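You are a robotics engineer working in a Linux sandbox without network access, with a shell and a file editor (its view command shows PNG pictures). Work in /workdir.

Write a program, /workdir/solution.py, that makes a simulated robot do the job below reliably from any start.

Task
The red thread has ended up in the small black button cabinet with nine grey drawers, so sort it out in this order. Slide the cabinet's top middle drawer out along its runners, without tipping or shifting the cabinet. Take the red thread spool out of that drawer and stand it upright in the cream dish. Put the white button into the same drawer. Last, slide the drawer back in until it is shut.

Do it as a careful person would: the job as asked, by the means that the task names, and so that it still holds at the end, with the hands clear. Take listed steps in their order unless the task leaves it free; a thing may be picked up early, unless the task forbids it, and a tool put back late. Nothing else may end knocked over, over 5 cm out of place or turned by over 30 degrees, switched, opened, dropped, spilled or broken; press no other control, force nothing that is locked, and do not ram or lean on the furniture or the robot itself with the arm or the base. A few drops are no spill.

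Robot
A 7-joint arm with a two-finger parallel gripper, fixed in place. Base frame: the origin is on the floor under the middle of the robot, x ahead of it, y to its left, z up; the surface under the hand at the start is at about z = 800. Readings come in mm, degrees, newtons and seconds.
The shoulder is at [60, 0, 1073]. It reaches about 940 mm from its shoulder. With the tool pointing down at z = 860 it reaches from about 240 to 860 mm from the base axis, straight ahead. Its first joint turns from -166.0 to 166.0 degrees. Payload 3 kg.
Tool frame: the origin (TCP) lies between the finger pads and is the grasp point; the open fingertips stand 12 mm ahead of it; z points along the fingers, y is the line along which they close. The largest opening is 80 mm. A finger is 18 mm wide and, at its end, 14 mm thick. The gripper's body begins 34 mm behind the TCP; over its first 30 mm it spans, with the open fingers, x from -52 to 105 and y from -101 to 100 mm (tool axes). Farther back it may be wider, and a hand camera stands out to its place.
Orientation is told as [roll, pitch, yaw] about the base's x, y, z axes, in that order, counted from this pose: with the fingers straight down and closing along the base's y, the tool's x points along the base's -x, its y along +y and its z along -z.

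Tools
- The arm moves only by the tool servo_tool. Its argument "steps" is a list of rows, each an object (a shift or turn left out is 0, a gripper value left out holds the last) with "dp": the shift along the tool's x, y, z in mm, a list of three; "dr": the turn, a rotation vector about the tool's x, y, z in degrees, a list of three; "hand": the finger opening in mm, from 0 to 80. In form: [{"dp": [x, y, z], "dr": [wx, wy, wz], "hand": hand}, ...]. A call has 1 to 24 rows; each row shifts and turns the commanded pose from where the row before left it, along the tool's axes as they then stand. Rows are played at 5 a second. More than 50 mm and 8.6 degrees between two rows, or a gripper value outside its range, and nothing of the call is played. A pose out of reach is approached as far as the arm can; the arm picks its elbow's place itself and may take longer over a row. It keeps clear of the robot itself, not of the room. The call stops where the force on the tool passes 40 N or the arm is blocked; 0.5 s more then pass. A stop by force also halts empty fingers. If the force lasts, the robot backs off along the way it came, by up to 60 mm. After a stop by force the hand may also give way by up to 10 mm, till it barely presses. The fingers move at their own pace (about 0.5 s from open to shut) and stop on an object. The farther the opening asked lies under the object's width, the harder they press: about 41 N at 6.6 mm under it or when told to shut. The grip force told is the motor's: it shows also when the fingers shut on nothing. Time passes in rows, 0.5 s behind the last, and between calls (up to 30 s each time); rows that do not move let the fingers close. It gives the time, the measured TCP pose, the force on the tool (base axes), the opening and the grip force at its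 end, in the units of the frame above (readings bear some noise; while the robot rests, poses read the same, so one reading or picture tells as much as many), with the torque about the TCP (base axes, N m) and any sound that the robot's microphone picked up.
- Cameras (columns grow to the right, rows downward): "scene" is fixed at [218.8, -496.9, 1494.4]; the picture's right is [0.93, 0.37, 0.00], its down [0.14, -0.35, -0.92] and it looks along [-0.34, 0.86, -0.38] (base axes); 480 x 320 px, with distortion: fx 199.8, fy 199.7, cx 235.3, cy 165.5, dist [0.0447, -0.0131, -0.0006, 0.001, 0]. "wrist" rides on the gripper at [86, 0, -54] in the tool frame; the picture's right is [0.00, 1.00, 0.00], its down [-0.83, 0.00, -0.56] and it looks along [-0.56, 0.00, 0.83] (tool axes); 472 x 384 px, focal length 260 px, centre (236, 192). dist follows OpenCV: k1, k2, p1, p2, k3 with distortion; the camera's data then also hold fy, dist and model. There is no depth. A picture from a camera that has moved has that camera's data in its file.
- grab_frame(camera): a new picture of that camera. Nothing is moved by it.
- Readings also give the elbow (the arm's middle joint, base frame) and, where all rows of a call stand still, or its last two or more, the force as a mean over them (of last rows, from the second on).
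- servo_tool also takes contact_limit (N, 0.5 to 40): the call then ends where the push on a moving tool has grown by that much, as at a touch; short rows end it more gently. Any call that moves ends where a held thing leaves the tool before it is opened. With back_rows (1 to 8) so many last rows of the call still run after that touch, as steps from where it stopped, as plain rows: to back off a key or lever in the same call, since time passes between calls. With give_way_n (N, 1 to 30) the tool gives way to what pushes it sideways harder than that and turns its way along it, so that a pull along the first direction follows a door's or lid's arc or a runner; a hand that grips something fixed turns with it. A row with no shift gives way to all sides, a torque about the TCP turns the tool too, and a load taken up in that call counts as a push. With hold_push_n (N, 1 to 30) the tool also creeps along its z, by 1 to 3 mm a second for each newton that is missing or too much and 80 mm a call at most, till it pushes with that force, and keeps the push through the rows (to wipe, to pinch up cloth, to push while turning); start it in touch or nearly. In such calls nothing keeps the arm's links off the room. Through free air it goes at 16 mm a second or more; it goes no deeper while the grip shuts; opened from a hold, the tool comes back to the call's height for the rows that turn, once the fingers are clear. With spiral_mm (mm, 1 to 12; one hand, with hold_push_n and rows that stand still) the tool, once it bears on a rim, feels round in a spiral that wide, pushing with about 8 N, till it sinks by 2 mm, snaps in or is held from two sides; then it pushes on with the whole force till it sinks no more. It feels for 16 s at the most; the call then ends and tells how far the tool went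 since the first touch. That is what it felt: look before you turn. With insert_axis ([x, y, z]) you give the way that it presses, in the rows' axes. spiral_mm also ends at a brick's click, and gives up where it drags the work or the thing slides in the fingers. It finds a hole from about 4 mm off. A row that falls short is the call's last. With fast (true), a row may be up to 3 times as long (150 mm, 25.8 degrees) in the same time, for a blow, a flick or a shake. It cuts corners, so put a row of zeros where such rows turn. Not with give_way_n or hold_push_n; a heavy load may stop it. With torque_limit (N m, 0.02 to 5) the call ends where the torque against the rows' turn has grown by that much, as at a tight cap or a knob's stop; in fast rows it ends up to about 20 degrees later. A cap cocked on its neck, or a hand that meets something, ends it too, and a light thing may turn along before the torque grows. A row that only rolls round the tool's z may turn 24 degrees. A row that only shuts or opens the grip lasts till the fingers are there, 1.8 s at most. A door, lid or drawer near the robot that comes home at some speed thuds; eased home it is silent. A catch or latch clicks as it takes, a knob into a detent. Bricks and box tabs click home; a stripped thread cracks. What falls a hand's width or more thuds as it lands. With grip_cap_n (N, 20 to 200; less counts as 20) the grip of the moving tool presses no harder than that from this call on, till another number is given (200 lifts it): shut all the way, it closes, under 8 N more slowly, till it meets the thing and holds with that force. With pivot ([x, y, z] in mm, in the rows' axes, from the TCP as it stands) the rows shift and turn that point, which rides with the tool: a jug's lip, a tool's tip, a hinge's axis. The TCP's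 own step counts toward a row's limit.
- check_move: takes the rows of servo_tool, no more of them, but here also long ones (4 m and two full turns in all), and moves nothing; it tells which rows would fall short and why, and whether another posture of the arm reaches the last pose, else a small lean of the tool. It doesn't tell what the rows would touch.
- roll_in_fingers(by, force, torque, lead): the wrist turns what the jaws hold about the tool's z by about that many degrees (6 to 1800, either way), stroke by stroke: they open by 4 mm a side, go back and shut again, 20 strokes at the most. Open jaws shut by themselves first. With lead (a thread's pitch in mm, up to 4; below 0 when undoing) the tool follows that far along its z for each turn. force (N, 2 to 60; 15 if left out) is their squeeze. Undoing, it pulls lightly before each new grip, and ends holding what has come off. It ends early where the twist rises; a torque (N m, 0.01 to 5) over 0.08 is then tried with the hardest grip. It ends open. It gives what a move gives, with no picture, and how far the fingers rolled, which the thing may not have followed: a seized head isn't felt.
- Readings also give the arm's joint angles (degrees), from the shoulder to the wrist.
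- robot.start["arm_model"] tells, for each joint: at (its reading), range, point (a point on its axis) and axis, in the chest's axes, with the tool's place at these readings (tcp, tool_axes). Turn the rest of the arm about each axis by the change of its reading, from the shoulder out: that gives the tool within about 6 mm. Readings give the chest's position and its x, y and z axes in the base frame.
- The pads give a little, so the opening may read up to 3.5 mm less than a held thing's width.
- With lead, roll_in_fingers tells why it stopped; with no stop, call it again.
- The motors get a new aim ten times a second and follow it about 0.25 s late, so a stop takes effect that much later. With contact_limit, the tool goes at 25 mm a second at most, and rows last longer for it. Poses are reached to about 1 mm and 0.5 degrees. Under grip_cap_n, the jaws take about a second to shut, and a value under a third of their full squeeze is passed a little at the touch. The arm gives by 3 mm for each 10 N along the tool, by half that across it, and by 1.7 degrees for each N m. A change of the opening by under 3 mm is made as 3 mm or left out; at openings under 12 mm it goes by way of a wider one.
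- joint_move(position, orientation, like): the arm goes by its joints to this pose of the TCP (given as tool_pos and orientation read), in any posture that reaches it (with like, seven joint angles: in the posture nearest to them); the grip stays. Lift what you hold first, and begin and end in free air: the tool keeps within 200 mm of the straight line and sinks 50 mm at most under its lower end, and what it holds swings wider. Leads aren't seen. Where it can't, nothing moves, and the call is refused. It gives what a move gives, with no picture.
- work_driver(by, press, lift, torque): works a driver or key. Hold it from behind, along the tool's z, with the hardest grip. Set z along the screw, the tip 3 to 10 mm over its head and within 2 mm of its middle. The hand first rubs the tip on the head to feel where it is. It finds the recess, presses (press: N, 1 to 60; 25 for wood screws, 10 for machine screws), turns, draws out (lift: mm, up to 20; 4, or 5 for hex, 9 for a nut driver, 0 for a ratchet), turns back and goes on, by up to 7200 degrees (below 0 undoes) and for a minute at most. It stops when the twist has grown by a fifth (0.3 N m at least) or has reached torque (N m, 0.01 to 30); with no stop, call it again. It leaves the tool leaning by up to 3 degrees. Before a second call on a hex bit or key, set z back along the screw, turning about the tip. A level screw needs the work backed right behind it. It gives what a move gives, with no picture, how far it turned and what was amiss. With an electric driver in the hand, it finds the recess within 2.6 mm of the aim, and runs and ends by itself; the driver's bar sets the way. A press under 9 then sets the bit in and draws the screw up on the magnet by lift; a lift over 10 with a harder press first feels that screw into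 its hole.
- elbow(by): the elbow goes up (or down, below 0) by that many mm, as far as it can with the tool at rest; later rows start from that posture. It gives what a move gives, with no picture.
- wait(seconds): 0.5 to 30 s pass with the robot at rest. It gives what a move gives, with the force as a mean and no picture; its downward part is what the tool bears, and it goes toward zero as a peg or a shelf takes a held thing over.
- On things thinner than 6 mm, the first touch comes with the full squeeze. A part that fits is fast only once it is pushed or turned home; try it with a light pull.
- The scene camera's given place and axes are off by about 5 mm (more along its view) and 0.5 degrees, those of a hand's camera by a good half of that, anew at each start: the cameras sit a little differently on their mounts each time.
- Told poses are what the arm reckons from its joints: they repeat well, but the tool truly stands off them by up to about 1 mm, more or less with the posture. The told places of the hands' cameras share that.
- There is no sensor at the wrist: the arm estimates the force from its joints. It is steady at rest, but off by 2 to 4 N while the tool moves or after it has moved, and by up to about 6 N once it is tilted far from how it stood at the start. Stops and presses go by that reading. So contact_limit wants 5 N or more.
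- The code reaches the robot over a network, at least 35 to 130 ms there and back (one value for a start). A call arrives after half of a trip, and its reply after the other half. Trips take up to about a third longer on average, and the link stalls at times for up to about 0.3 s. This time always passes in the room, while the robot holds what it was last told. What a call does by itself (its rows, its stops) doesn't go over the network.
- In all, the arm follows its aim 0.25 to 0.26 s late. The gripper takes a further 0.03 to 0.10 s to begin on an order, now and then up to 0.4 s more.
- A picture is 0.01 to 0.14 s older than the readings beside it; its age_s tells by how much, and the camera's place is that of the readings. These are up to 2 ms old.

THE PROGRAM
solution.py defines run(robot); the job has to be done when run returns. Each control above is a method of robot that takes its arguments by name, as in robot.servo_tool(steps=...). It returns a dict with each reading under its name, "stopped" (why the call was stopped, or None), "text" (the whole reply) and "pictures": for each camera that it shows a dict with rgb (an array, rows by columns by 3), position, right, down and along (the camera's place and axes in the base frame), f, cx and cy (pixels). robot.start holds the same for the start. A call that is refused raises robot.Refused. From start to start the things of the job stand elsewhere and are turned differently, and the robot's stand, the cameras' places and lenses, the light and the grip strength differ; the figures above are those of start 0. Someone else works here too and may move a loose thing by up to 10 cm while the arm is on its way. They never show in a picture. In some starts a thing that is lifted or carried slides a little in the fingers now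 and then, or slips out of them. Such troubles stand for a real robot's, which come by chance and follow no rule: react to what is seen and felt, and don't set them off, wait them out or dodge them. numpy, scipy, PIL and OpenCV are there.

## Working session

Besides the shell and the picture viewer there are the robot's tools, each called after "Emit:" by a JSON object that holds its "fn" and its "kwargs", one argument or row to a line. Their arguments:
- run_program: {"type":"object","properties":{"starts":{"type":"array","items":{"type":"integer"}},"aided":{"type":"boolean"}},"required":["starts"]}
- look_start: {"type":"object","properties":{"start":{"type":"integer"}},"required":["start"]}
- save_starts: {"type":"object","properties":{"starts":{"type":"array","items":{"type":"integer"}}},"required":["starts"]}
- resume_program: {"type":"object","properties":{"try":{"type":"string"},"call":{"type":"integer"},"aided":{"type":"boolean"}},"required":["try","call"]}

Start 0 reads:
t: 0.0
tool_pos: [265.4, 403.4, 1328.2]
orientation: [0.1, 0.0, 0.0]
contact_force: [0.0, 0.0, 0.0]
torque: [0.0, 0.0, 0.0]
opening: 79.9
grasp_force: 0.1
joint angles: [59.2, -15.4, 3.1, 97.3, 0.8, 98.0, 62.3]
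elbow: [54.0, -0.8, 1400.0]
chest position: [-0.0, 0.1, 1073.2]
chest axes: [[1.0, 0.0, 0.0], [0.0, 1.0, 0.0], [0.0, 0.0, 1.0]]
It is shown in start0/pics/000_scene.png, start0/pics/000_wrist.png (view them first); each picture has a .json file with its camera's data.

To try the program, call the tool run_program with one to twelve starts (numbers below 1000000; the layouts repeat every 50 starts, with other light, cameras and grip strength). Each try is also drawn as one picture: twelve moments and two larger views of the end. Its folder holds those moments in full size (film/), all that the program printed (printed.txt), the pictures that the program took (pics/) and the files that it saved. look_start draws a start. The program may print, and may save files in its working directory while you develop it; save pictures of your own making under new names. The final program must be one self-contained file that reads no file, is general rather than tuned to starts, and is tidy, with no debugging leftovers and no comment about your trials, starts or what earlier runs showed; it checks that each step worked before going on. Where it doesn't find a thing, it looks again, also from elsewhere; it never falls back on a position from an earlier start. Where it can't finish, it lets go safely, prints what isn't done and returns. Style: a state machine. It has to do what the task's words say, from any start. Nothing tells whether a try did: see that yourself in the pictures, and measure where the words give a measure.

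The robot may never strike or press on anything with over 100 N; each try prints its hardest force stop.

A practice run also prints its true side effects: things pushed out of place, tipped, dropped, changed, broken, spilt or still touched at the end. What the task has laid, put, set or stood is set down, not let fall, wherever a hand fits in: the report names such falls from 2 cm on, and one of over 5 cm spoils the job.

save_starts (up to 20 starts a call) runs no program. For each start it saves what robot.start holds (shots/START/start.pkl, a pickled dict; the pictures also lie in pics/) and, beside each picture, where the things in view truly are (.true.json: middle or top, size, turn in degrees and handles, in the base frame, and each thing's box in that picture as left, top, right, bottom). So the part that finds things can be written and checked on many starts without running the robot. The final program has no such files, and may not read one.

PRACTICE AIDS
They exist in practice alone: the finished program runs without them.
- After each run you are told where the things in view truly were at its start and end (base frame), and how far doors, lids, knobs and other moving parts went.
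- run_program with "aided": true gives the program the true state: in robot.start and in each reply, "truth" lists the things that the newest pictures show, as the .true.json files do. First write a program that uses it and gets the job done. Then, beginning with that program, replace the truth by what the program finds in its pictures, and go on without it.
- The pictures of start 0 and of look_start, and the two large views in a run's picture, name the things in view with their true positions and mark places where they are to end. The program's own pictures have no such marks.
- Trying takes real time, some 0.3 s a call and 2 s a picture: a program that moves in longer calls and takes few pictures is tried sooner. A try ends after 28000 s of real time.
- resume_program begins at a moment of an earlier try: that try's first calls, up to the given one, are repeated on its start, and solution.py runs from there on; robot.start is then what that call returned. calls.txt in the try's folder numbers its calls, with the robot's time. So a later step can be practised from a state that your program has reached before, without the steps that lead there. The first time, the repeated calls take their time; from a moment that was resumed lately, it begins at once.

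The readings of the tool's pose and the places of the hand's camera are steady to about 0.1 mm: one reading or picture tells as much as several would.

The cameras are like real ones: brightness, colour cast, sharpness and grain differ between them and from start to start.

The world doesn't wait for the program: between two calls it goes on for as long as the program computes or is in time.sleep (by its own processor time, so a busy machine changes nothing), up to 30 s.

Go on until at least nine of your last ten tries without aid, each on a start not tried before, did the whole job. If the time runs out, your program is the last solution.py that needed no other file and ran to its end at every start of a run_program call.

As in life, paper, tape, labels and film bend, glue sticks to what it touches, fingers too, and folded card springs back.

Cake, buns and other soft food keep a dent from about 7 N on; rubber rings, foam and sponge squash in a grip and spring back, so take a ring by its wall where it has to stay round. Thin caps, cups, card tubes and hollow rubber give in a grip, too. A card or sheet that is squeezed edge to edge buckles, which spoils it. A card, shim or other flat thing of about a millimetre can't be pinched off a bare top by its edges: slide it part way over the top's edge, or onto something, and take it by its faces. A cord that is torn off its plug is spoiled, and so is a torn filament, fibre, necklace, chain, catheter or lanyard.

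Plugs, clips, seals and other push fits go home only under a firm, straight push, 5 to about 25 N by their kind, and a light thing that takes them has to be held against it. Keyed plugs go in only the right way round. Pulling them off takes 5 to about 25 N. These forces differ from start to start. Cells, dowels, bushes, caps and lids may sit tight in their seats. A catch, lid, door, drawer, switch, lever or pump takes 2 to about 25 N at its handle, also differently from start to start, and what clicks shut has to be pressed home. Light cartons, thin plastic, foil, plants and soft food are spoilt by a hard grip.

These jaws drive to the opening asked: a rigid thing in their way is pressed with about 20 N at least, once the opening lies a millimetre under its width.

```bash
cd /workdir; ls -laR . | head -50; cat start0/pics/*.json; nproc; python3 -V; pip list 2>/dev/null
```

```text
.:
total 16
drwxr-xr-x  4 agent agent 4096 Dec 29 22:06 .
drwxr-xr-x 22 root  root  4096 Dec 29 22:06 ..
drwxr-xr-x  2 agent agent 4096 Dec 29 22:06 pics
drwxr-xr-x  3 agent agent 4096 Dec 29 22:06 start0

./pics:
total 8
drwxr-xr-x 2 agent agent 4096 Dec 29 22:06 .
drwxr-xr-x 4 agent agent 4096 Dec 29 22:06 ..

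./start0:
total 12
drwxr-xr-x 3 agent agent 4096 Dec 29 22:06 .
drwxr-xr-x 4 agent agent 4096 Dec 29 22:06 ..
drwxr-xr-x 2 agent agent 4096 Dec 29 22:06 pics

./start0/pics:
total 484
drwxr-xr-x 2 agent agent   4096 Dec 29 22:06 .
drwxr-xr-x 3 agent agent   4096 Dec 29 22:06 ..
-rw-r--r-- 1 agent agent    274 Jan  1  1970 000_scene.json
-rw-r--r-- 1 agent agent 187086 Jan  1  1970 000_scene.png
-rw-r--r-- 1 agent agent    194 Jan  1  1970 000_wrist.json
-rw-r--r-- 1 agent agent 289031 Jan  1  1970 000_wrist.png
{"position": [218.8, -496.9, 1494.4], "right": [0.9292, 0.3695, 0.0], "down": [0.1405, -0.3533, -0.9249], "along": [-0.3417, 0.8594, -0.3802], "f": 199.8, "cx": 235.3, "cy": 165.5, "fy": 199.7, "dist": [0.0447, -0.0131, -0.0006, 0.001, 0], "model": "radial", "age_s": 0.087}{"position": [179.4, 404.0, 1382.1], "right": [-0.0004, 1.0, 0.0014], "down": [0.8264, -0.0004, 0.5631], "along": [0.5631, 0.0014, -0.8264], "f": 260.5, "cx": 236.0, "cy": 192.0, "age_s": 0.033}2
Python 3.13.15
```

View /workdir/start0/pics/000_scene.png

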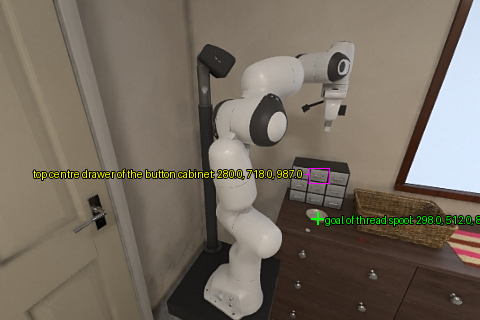

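View /workdir/start0/pics/000_wrist.png

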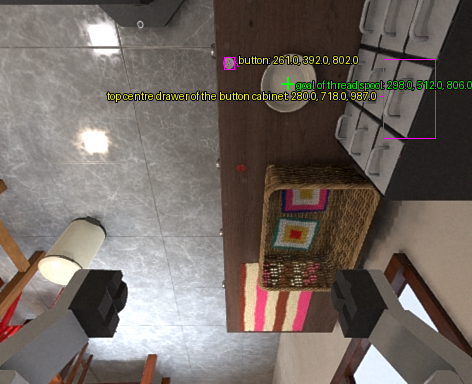

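Emit:
{"fn": "save_starts", "kwargs": {
  "starts": [0,1,2,3,4,5,6,7,8,9,10,11,12,13,14,15,16,17,18,19]
}}

```text
shots/0: start.pkl, pics/000_scene.true.json, pics/000_wrist.true.json
shots/1: start.pkl, pics/000_scene.true.json, pics/000_wrist.true.json
shots/2: start.pkl, pics/000_scene.true.json, pics/000_wrist.true.json
shots/3: start.pkl, pics/000_scene.true.json, pics/000_wrist.true.json
shots/4: start.pkl, pics/000_scene.true.json, pics/000_wrist.true.json
shots/5: start.pkl, pics/000_scene.true.json, pics/000_wrist.true.json
shots/6: start.pkl, pics/000_scene.true.json, pics/000_wrist.true.json
shots/7: start.pkl, pics/000_scene.true.json, pics/000_wrist.true.json
shots/8: start.pkl, pics/000_scene.true.json, pics/000_wrist.true.json
shots/9: start.pkl, pics/000_scene.true.json, pics/000_wrist.true.json
shots/10: start.pkl, pics/000_scene.true.json, pics/000_wrist.true.json
shots/11: start.pkl, pics/000_scene.true.json, pics/000_wrist.true.json
shots/12: start.pkl, pics/000_scene.true.json, pics/000_wrist.true.json
shots/13: start.pkl, pics/000_scene.true.json, pics/000_wrist.true.json
shots/14: start.pkl, pics/000_scene.true.json, pics/000_wrist.true.json
shots/15: start.pkl, pics/000_scene.true.json, pics/000_wrist.true.json
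shots/16: start.pkl, pics/000_scene.true.json, pics/000_wrist.true.json
shots/17: start.pkl, pics/000_scene.true.json, pics/000_wrist.true.json
shots/18: start.pkl, pics/000_scene.true.json, pics/000_wrist.true.json
shots/19: start.pkl, pics/000_scene.true.json, pics/000_wrist.true.json
```

```bash
cd /workdir; ls -R shots | head -30; ls pics | head; python3 -c "
import numpy, scipy, cv2, PIL
print(numpy.__version__, scipy.__version__, cv2.__version__, PIL.__version__)
import importlib
for m in ['matplotlib','sklearn','skimage','torch','numba']:
    try:
        importlib.import_module(m); print(m,'ok')
    except Exception as e: print(m,'no')
"; free -g
```

```text
shots:
0
1
10
11
12
13
14
15
16
17
18
19
2
3
4
5
6
7
8
9

shots/0:
pics
start.pkl

shots/0/pics:
000_scene.json
000_scene.png
000_scene.true.json
2.3.5 1.16.1 4.12.0 12.3.0
matplotlib no
sklearn no
skimage no
torch no
numba no
               total        used        free      shared  buff/cache   available
Mem:               3           0           3           0           0           3
Swap:              0           0           0
```

Emit:
{"fn": "save_starts", "kwargs": {
  "starts": [20,21,22,23,24,25,26,27,28,29,30,31,32,33,34,35]
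}}

```text
shots/20: start.pkl, pics/000_scene.true.json, pics/000_wrist.true.json
shots/21: start.pkl, pics/000_scene.true.json, pics/000_wrist.true.json
shots/22: start.pkl, pics/000_scene.true.json, pics/000_wrist.true.json
shots/23: start.pkl, pics/000_scene.true.json, pics/000_wrist.true.json
shots/24: start.pkl, pics/000_scene.true.json, pics/000_wrist.true.json
shots/25: start.pkl, pics/000_scene.true.json, pics/000_wrist.true.json
shots/26: start.pkl, pics/000_scene.true.json, pics/000_wrist.true.json
shots/27: start.pkl, pics/000_scene.true.json, pics/000_wrist.true.json
shots/28: start.pkl, pics/000_scene.true.json, pics/000_wrist.true.json
shots/29: start.pkl, pics/000_scene.true.json, pics/000_wrist.true.json
shots/30: start.pkl, pics/000_scene.true.json, pics/000_wrist.true.json
shots/31: start.pkl, pics/000_scene.true.json, pics/000_wrist.true.json
shots/32: start.pkl, pics/000_scene.true.json, pics/000_wrist.true.json
shots/33: start.pkl, pics/000_scene.true.json, pics/000_wrist.true.json
shots/34: start.pkl, pics/000_scene.true.json, pics/000_wrist.true.json
shots/35: start.pkl, pics/000_scene.true.json, pics/000_wrist.true.json
```

```bash
cd /workdir; cat shots/0/pics/*.true.json; echo; python3 -c "
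import pickle, numpy as np
d=pickle.load(open('shots/0/start.pkl','rb'))
for k,v in d.items():
    if k=='pictures':
        for c,p in v.items(): print(c,{a:(b.shape if hasattr(b,'shape') and b.ndim==3 else b) for a,b in p.items()})
    else: print(k,':',v)
"
```

```text
{"time_s": 0.0, "things": [{"name": "top centre drawer of the button cabinet", "centre": [280.0, 718.0, 987.0], "handles": [[280.0, 623.0, 1003.0]], "moves": "slides", "axis": [0.0, -1.0, 0.0], "now": 0.0, "shut_open": [0.0, 115.0], "box": [309, 168, 329, 183]}, {"name": "button dish", "top": [298.0, 512.0, 806.0], "size": [60.0, 60.0], "yaw": 45.0}, {"name": "button", "centre": [261.0, 392.0, 802.0], "size": [22.0, 21.0, 4.0], "yaw": 27.0, "tilt": 0, "foot_top_z": [800.0, 804.0]}]}{"time_s": 0.0, "things": [{"name": "top centre drawer of the button cabinet", "centre": [280.0, 718.0, 987.0], "handles": [[280.0, 623.0, 1003.0]], "moves": "slides", "axis": [0.0, -1.0, 0.0], "now": 0.0, "shut_open": [0.0, 115.0], "box": [383, 59, 435, 138]}, {"name": "button dish", "top": [298.0, 512.0, 806.0], "size": [60.0, 60.0], "yaw": 45.0}, {"name": "button", "centre": [261.0, 392.0, 802.0], "size": [22.0, 21.0, 4.0], "yaw": 27.0, "tilt": 0, "foot_top_z": [800.0, 804.0], "box": [224, 57, 234, 69]}]}
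stopped : None
text : t: 0.0
tool_pos: [265.4, 403.4, 1328.2]
orientation: [0.1, 0.0, 0.0]
contact_force: [0.0, 0.0, 0.0]
torque: [0.0, 0.0, 0.0]
opening: 79.9
grasp_force: 0.1
joint angles: [59.2, -15.4, 3.1, 97.3, 0.8, 98.0, 62.3]
elbow: [54.0, -0.8, 1400.0]
chest position: [-0.0, 0.1, 1073.2]
chest axes: [[1.0, 0.0, 0.0], [0.0, 1.0, 0.0], [0.0, 0.0, 1.0]]
t : 0.0
tool_pos : [265.4, 403.4, 1328.2]
orientation : [0.1, 0.0, 0.0]
contact_force : [0.0, 0.0, 0.0]
torque : [0.0, 0.0, 0.0]
opening : 79.9
grasp_force : 0.1
joint angles : [59.2, -15.4, 3.1, 97.3, 0.8, 98.0, 62.3]
elbow : [54.0, -0.8, 1400.0]
chest position : [-0.0, 0.1, 1073.2]
chest axes : [[1.0, 0.0, 0.0], [0.0, 1.0, 0.0], [0.0, 0.0, 1.0]]
scene {'position': array([ 218.8, -496.9, 1494.4]), 'right': array([0.9292, 0.3695, 0.    ]), 'down': array([ 0.1405, -0.3533, -0.9249]), 'along': array([-0.3417,  0.8594, -0.3802]), 'f': 199.8, 'cx': 235.3, 'cy': 165.5, 'fy': 199.7, 'dist': array([ 0.0447, -0.0131, -0.0006,  0.001 ,  0.    ]), 'model': 'radial', 'age_s': 0.087, 'rgb': (320, 480, 3)}
wrist {'position': array([ 179.4,  404. , 1382.1]), 'right': array([-4.0e-04,  1.0e+00,  1.4e-03]), 'down': array([ 8.264e-01, -4.000e-04,  5.631e-01]), 'along': array([ 0.5631,  0.0014, -0.8264]), 'f': 260.5, 'cx': 236.0, 'cy': 192.0, 'age_s': 0.033, 'rgb': (384, 472, 3)}
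arm_model : {'at': [59.17, -15.36, 3.09, 97.27, 0.84, 98.01, 62.28], 'range': [[-164.0, 164.0], [-99.0, 99.0], [-164.0, 164.0], [6.0, 174.0], [-164.0, 164.0], [-33.0, 179.0], [-209.0, 119.0]], 'point': [[60.0, 0.0, 0.0], [60.0, 0.0, 0.0], [17.1, -71.9, 304.7], [54.0, -1.4, 326.5], [224.5, 325.5, 462.1], [224.5, 325.5, 462.1], [265.5, 403.5, 355.2]], 'axis': [[0.0, 0.0, 1.0], [-0.8587, 0.5125, 0.0], [-0.1357, -0.2274, 0.9643], [-0.8841, 0.4671, -0.0143], [0.4608, 0.8764, 0.1404], [-0.8851, 0.4653, 0.0002], [0.0002, 0.0009, -1.0]], 'slides': [False, False, False, False, False, False, False], 'tcp': [265.5, 403.6, 255.2], 'tool_axes': [[-1.0, 0.0003, -0.0002], [0.0003, 1.0, 0.0009], [0.0002, 0.0009, -1.0]]}
```

Emit:
{"fn": "save_starts", "kwargs": {
  "starts": [36,37,38,39,40,41,42,43,44,45,46,47,48,49]
}}

```text
shots/36: start.pkl, pics/000_scene.true.json, pics/000_wrist.true.json
shots/37: start.pkl, pics/000_scene.true.json, pics/000_wrist.true.json
shots/38: start.pkl, pics/000_scene.true.json, pics/000_wrist.true.json
shots/39: start.pkl, pics/000_scene.true.json, pics/000_wrist.true.json
shots/40: start.pkl, pics/000_scene.true.json, pics/000_wrist.true.json
shots/41: start.pkl, pics/000_scene.true.json, pics/000_wrist.true.json
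shots/42: start.pkl, pics/000_scene.true.json, pics/000_wrist.true.json
shots/43: start.pkl, pics/000_scene.true.json, pics/000_wrist.true.json
shots/44: start.pkl, pics/000_scene.true.json, pics/000_wrist.true.json
shots/45: start.pkl, pics/000_scene.true.json, pics/000_wrist.true.json
shots/46: start.pkl, pics/000_scene.true.json, pics/000_wrist.true.json
shots/47: start.pkl, pics/000_scene.true.json, pics/000_wrist.true.json
shots/48: start.pkl, pics/000_scene.true.json, pics/000_wrist.true.json
shots/49: start.pkl, pics/000_scene.true.json, pics/000_wrist.true.json
```

```bash
cd /workdir; mkdir -p dev; cat > dev/list.py <<'E'
import pickle, json, glob, numpy as np
for s in range(50):
    try: d=pickle.load(open(f'shots/{s}/start.pkl','rb'))
    except: continue
    T={}
    for c in ['scene','wrist']:
        for t in json.load(open(f'shots/{s}/pics/000_{c}.true.json'))['things']: T[t['name']]=t
    o=f"{s:2d} tool {d['tool_pos']} {d['orientation']} ch {d['chest position'][2]}"
    for n,t in T.items():
        if 'drawer' in n: o+=f" | D {t['centre']} h{t['handles']} ax{t['axis'][:2]} {t['shut_open']}"
        elif 'dish' in n: o+=f" | dish {t['top']} {t['size']}"
        elif n=='button': o+=f" | b {t['centre']} {t['size']}"
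        else: o+=f" | {t}"
    print(o.replace('.0,',',').replace('.0]',']'))
E
python3 dev/list.py
```

```text
 0 tool [265.4, 403.4, 1328.2] [0.1, 0, 0] ch 1073.2 | D [280, 718, 987] h[[280, 623, 1003]] ax[0, -1] [0, 115] | dish [298, 512, 806] [60, 60] | b [261, 392, 802] [22, 21, 4]
 1 tool [69.4, 539.4, 1318.3] [0, 0, 0] ch 1072.9 | D [330, 718, 987] h[[330, 623, 1003]] ax[0, -1] [0, 115] | dish [382, 525, 806] [60, 60] | b [264, 604, 802] [22, 21, 4] | D [231, 718, 987] h[[231, 623, 1003]] ax[0, -1] [0, 115]
 2 tool [459.2, 234, 1314.5] [0, 0, -0.1] ch 1073.1 | D [280, 718, 987] h[[280, 623, 1003]] ax[0, -1] [0, 115] | dish [315, 533, 806] [60, 60]
 3 tool [133.1, 539.2, 1314.9] [-0.1, 0, -0.1] ch 1072.9 | D [280, 718, 987] h[[280, 623, 1003]] ax[0, -1] [0, 115] | dish [276, 419, 806] [60, 60] | b [184, 482, 802] [22, 21, 4] | D [181, 718, 987] h[[181, 623, 1003]] ax[0, -1] [0, 115] | D [379, 718, 987] h[[379, 623, 1003]] ax[0, -1] [0, 115] | D [181, 718, 908] h[[181, 623, 924]] ax[0, -1] [0, 115]
 4 tool [-150.1, 461.2, 1222.3] [0, 0, 0.1] ch 1073.1 | D [230, 668, 987] h[[230, 573, 1003]] ax[0, -1] [0, 115] | dish [307, 475, 806] [60, 60] | b [130, 325, 802] [22, 21, 4] | D [131, 668, 987] h[[131, 573, 1003]] ax[0, -1] [0, 115]
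 5 tool [421.9, 264, 1290.3] [-0.3, 0, 0] ch 1072.8 | D [230, 768, 987] h[[230, 673, 1003]] ax[0, -1] [0, 115] | dish [287, 609, 806] [60, 60]
 6 tool [103.2, 479.1, 1322.7] [0.1, 0, 0] ch 1073.2 | D [280, 718, 987] h[[280, 623, 1003]] ax[0, -1] [0, 115] | dish [320, 510, 806] [60, 60] | b [160, 549, 802] [22, 21, 4] | D [181, 718, 987] h[[181, 623, 1003]] ax[0, -1] [0, 115]
 7 tool [485.9, 253.5, 1265.3] [0, 0.1, 0] ch 1072.8 | D [280, 718, 987] h[[280, 623, 1003]] ax[0, -1] [0, 115] | dish [369, 550, 806] [60, 60]
 8 tool [242.9, 450.4, 1315.9] [0.2, 0.1, -0.1] ch 1072.9 | D [330, 718, 987] h[[330, 623, 1003]] ax[0, -1] [0, 115] | dish [325, 549, 806] [60, 60] | b [267, 396, 802] [22, 21, 4] | D [231, 718, 987] h[[231, 623, 1003]] ax[0, -1] [0, 115]
 9 tool [-128.4, 468, 1221.8] [0, -0.1, 0] ch 1072.9 | D [280, 718, 987] h[[280, 623, 1003]] ax[0, -1] [0, 115] | dish [284, 535, 806] [60, 60] | b [196, 478, 802] [22, 21, 4]
10 tool [-180.7, 520, 1222.5] [0, 0, 0] ch 1073.2 | D [230, 718, 987] h[[230, 623, 1003]] ax[0, -1] [0, 115] | dish [322, 475, 806] [60, 60] | b [199, 488, 802] [22, 21, 4] | D [131, 718, 987] h[[131, 623, 1003]] ax[0, -1] [0, 115]
11 tool [-15.8, 457.5, 1270.9] [0.1, -0.1, 0.1] ch 1073.0 | D [280, 668, 987] h[[280, 573, 1003]] ax[0, -1] [0, 115] | dish [200, 472, 806] [60, 60] | b [159, 562, 802] [22, 21, 4] | D [181, 668, 987] h[[181, 573, 1003]] ax[0, -1] [0, 115]
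12 tool [217.2, 380.6, 1280.7] [0, 0, 0] ch 1073.0 | D [330, 768, 987] h[[330, 673, 1003]] ax[0, -1] [0, 115] | dish [438, 463, 806] [60, 60] | b [279, 499, 802] [22, 21, 4]
13 tool [468.3, 267.3, 1285.9] [0, 0, 0] ch 1073.0 | D [280, 768, 987] h[[280, 673, 1003]] ax[0, -1] [0, 115] | dish [188, 613, 806] [60, 60] | b [233, 441, 802] [22, 21, 4]
14 tool [462.2, 207.7, 1310.4] [0, 0, 0.1] ch 1072.9 | D [230, 718, 987] h[[230, 623, 1003]] ax[0, -1] [0, 115] | dish [310, 483, 806] [60, 60]
15 tool [295.8, 281.4, 1291.8] [0, 0, 0.1] ch 1072.9 | D [230, 668, 987] h[[230, 573, 1003]] ax[0, -1] [0, 115] | dish [239, 434, 806] [60, 60] | b [302, 339, 802] [22, 21, 4]
16 tool [-55.8, 382.8, 1268.9] [0, 0, 0] ch 1072.9 | D [280, 718, 987] h[[280, 623, 1003]] ax[0, -1] [0, 115] | dish [350, 538, 806] [60, 60] | b [301, 381, 802] [22, 21, 4]Traceback (most recent call last):
  File "/workdir/dev/list.py", line 10, in <module>
    if 'drawer' in n: o+=f" | D {t['centre']} h{t['handles']} ax{t['axis'][:2]} {t['shut_open']}"
                                 ~^^^^^^^^^^
KeyError: 'centre'
```

```bash
cd /workdir; cat > dev/list.py <<'E'
import pickle, json, glob, numpy as np
for s in range(50):
    try: d=pickle.load(open(f'shots/{s}/start.pkl','rb'))
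    except: continue
    T={}
    for c in ['scene','wrist']:
        for t in json.load(open(f'shots/{s}/pics/000_{c}.true.json'))['things']: T[t['name']]=t
    o=f"{s:2d} tool {d['tool_pos']}"
    for n,t in T.items():
        if 'top centre drawer' in n and 'handles' in t: o+=f" | D h{t['handles']} ax{t['axis'][:2]}"
        elif 'drawer' in n and 'handles' in t: pass
        elif 'dish' in n: o+=f" | dish {t['top']}"
        elif n=='button': o+=f" | b {t['centre']} {t['size']}"
        else: o+=f" | {t}"
    print(o.replace('.0,',',').replace('.0]',']'))
E
python3 dev/list.py | tail -34; cat shots/3/pics/*.true.json
python3 - <<'E'
import pickle, numpy as np, cv2
for cam,n,cols in [('scene',16,4),('wrist',12,4)]:
  for k in range(0,48,n):
    ims=[]
    for s in range(k,k+n):
        d=pickle.load(open(f'/workdir/shots/{s}/start.pkl','rb'))
        im=d['pictures'][cam]['rgb'][...,::-1].copy()
        cv2.putText(im,str(s),(5,20),0,0.7,(0,255,255),2); ims.append(im)
    M=np.vstack([np.hstack(ims[i:i+cols]) for i in range(0,n,cols)])
    cv2.imwrite(f'/workdir/dev/m_{cam}_{k}.png',M)
E
```

```text
16 tool [-55.8, 382.8, 1268.9] | D h[[280, 623, 1003]] ax[0, -1] | dish [350, 538, 806] | b [301, 381, 802] [22, 21, 4]
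17 tool [216, 472.7, 1338.1] | {'name': 'top centre drawer of the button cabinet', 'top': [230, 752, 965], 'size': [104, 80], 'yaw': -90.0} | dish [215, 600, 806]
18 tool [417.8, 246.6, 1245.9] | D h[[230, 623, 1003]] ax[0, -1] | dish [206, 526, 806]
19 tool [-123, 471.5, 1222.3] | D h[[330, 673, 1003]] ax[0, -1] | dish [307, 554, 806] | b [368, 461, 802] [22, 21, 4]
20 tool [270.3, 310.1, 1314.4] | {'name': 'top centre drawer of the button cabinet', 'top': [330, 752, 965], 'size': [104, 80], 'yaw': -90.0} | dish [392, 548, 806] | b [342, 641, 802] [22, 21, 4]
21 tool [438.1, 258.3, 1347.7] | D h[[330, 623, 1003]] ax[0, -1] | dish [401, 442, 806]
22 tool [245.9, 364.9, 1332.5] | D h[[330, 623, 1003]] ax[0, -1] | dish [377, 470, 806] | b [318, 615, 802] [22, 21, 4]
23 tool [237, 474.6, 1264.5] | D h[[280, 573, 1003]] ax[0, -1] | dish [375, 422, 806] | b [256, 339, 802] [22, 21, 4] | {'name': 'button cabinet', 'centre': [280, 675, 920], 'size': [160, 300, 240], 'yaw': -90, 'tilt': 0, 'foot_top_z': [800, 1040], 'box': [289, 0, 472, 240]}
24 tool [315.3, 419.4, 1259.1] | D h[[230, 623, 1003]] ax[0, -1] | dish [322, 547, 806]
25 tool [105.6, 473.6, 1336.5] | D h[[330, 573, 1003]] ax[0, -1] | dish [294, 454, 806] | b [238, 356, 802] [22, 21, 4]
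26 tool [240.3, 478.5, 1262.2] | D h[[330, 673, 1003]] ax[0, -1] | {'name': 'thread spool', 'centre': [330, 745, 988], 'size': [28, 28, 43], 'yaw': -90, 'tilt': 0, 'foot_top_z': [967, 1010], 'box': [415, 148, 424, 168]} | dish [431, 564, 806] | b [397, 450, 802] [22, 21, 4]
27 tool [-87.3, 552.9, 1295.1] | D h[[230, 673, 1003]] ax[0, -1] | dish [227, 467, 806] | b [187, 667, 802] [22, 21, 4]
28 tool [-113.1, 471.8, 1222.2] | D h[[230, 673, 1003]] ax[0, -1] | dish [203, 526, 806] | b [234, 642, 802] [22, 21, 4]
29 tool [18.3, 397.3, 1283.7] | D h[[280, 623, 1003]] ax[0, -1] | dish [278, 534, 806] | b [379, 456, 802] [22, 21, 4]
30 tool [334.6, 437.5, 1329.4] | D h[[230, 623, 1003]] ax[0, -1] | dish [237, 434, 806]
31 tool [241.4, 285.5, 1283.8] | D h[[230, 623, 1003]] ax[0, -1] | dish [213, 427, 806] | b [274, 564, 802] [22, 21, 4]
32 tool [-79.1, 478.3, 1222.5] | D h[[330, 573, 1003]] ax[0, -1] | dish [360, 453, 806] | b [282, 470, 802] [22, 21, 4]
33 tool [153.6, 420.9, 1275.3] | D h[[230, 673, 1003]] ax[0, -1] | {'name': 'thread spool', 'centre': [230, 745, 988], 'size': [28, 28, 43], 'yaw': -90, 'tilt': 0, 'foot_top_z': [967, 1010], 'box': [450, 140, 461, 159]} | dish [302, 501, 806] | b [192, 553, 802] [22, 21, 4]
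34 tool [203.3, 418.9, 1318.1] | D h[[230, 573, 1003]] ax[0, -1] | dish [263, 493, 806] | b [140, 463, 802] [22, 21, 4]
35 tool [50, 471.3, 1243.1] | D h[[230, 573, 1003]] ax[0, -1] | dish [271, 369, 806] | b [213, 500, 802] [22, 21, 4] | {'name': 'button cabinet', 'centre': [230, 675, 920], 'size': [160, 300, 240], 'yaw': -90, 'tilt': 0, 'foot_top_z': [800, 1040], 'box': [288, 92, 472, 307]}
36 tool [34.5, 474.2, 1320.1] | D h[[280, 623, 1003]] ax[0, -1] | dish [274, 494, 806] | b [264, 588, 802] [22, 21, 4]
37 tool [415.2, 156.1, 1257.5] | D h[[330, 623, 1003]] ax[0, -1] | dish [407, 486, 806]
38 tool [121.6, 428.5, 1250.2] | D h[[280, 673, 1003]] ax[0, -1] | dish [341, 532, 806] | b [149, 512, 802] [22, 21, 4]
39 tool [189.2, 437.9, 1330.6] | D h[[280, 573, 1003]] ax[0, -1] | dish [330, 431, 806] | b [347, 540, 802] [22, 21, 4]
40 tool [136.4, 443.4, 1244.5] | D h[[230, 623, 1003]] ax[0, -1] | dish [281, 468, 806] | b [169, 384, 802] [22, 21, 4] | {'name': 'button cabinet', 'centre': [230, 725, 920], 'size': [160, 300, 240], 'yaw': -90, 'tilt': 0, 'foot_top_z': [800, 1040], 'box': [324, 33, 472, 270]}
41 tool [48.6, 514.4, 1244.1] | D h[[280, 673, 1003]] ax[0, -1] | dish [247, 532, 806] | b [311, 634, 802] [22, 21, 4]
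42 tool [391.7, 184, 1272.3] | D h[[280, 623, 1003]] ax[0, -1] | dish [339, 464, 806] | b [341, 589, 802] [22, 21, 4]
43 tool [199, 360.6, 1303.2] | D h[[330, 573, 1003]] ax[0, -1] | dish [403, 497, 806] | b [441, 365, 802] [22, 21, 4]
44 tool [-55, 487.4, 1222.1] | D h[[330, 573, 1003]] ax[0, -1] | dish [405, 426, 806] | b [282, 548, 802] [22, 21, 4]
45 tool [349.9, 268.3, 1276.8] | D h[[330, 623, 1003]] ax[0, -1] | dish [250, 462, 806] | b [413, 586, 802] [22, 21, 4]
46 tool [118.7, 419.8, 1280.4] | D h[[230, 573, 1003]] ax[0, -1] | dish [184, 367, 806] | b [211, 462, 802] [22, 21, 4]
47 tool [367.1, 235.3, 1323.7] | D h[[230, 623, 1003]] ax[0, -1] | dish [260, 468, 806]
48 tool [117.7, 380.4, 1277.3] | D h[[230, 673, 1003]] ax[0, -1] | dish [324, 524, 806] | b [109, 642, 802] [22, 21, 4]
49 tool [168.2, 404.3, 1296.7] | D h[[280, 673, 1003]] ax[0, -1] | dish [222, 516, 806] | b [256, 655, 802] [22, 21, 4]
{"time_s": 0.0, "things": [{"name": "top centre drawer of the button cabinet", "centre": [280.0, 718.0, 987.0], "handles": [[280.0, 623.0, 1003.0]], "moves": "slides", "axis": [0.0, -1.0, 0.0], "now": 0.0, "shut_open": [0.0, 115.0], "box": [81, 144, 108, 162]}, {"name": "button dish", "top": [276.0, 419.0, 806.0], "size": [60.0, 60.0], "yaw": -10.0}, {"name": "button", "centre": [184.0, 482.0, 802.0], "size": [22.0, 21.0, 4.0], "yaw": 15.0, "tilt": 0, "foot_top_z": [800.0, 804.0]}, {"name": "top left drawer of the button cabinet", "centre": [181.0, 718.0, 987.0], "handles": [[181.0, 623.0, 1003.0]], "moves": "slides", "axis": [0.0, -1.0, 0.0], "now": 0.0, "shut_open": [0.0, 115.0], "box": [54, 149, 84, 167]}, {"name": "top right drawer of the button cabinet", "centre": [379.0, 718.0, 987.0], "handles": [[379.0, 623.0, 1003.0]], "moves": "slides", "axis": [0.0, -1.0,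 0.0], "now": 0.0, "shut_open": [0.0, 115.0], "box": [106, 140, 130, 157]}, {"name": "middle left drawer of the button cabinet", "centre": [181.0, 718.0, 908.0], "handles": [[181.0, 623.0, 924.0]], "moves": "slides", "axis": [0.0, -1.0, 0.0], "now": 0.0, "shut_open": [0.0, 115.0], "box": [61, 164, 90, 181]}]}{"time_s": 0.0, "things": [{"name": "top centre drawer of the button cabinet", "centre": [280.0, 718.0, 987.0], "handles": [[280.0, 623.0, 1003.0]], "moves": "slides", "axis": [0.0, -1.0, 0.0], "now": 0.0, "shut_open": [0.0, 115.0], "box": [283, 149, 309, 215]}, {"name": "button dish", "top": [276.0, 419.0, 806.0], "size": [60.0, 60.0], "yaw": -10.0}, {"name": "button", "centre": [184.0, 482.0, 802.0], "size": [22.0, 21.0, 4.0], "yaw": 15.0, "tilt": 0, "foot_top_z": [800.0, 804.0], "box": [204, 87, 214, 98]}, {"name": "top left drawer of the button cabinet", "centre": [181.0, 718.0, 987.0], "handles": [[181.0, 623.0, 1003.0]], "moves": "slides", "axis": [0.0, -1.0, 0.0], "now": 0.0, "shut_open": [0.0, 115.0], "box": [290, 87, 321, 163]}, {"name": "top right drawer of the button cabinet", "centre": [379.0, 718.0, 987.0], "handles": [[379.0, 623.0, 1003.0]], "moves": "slides", "axis": [0.0, -1.0, 0.0], "now": 0.0, "shut_open": [0.0, 115.0], "box": [278, 197, 299, 255]}, {"name": "middle left drawer of the button cabinet", "centre": [181.0, 718.0, 908.0], "handles": [[181.0, 623.0, 924.0]], "moves": "slides", "axis": [0.0, -1.0, 0.0], "now": 0.0, "shut_open": [0.0, 115.0], "box": [282, 76, 307, 140]}]}
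```

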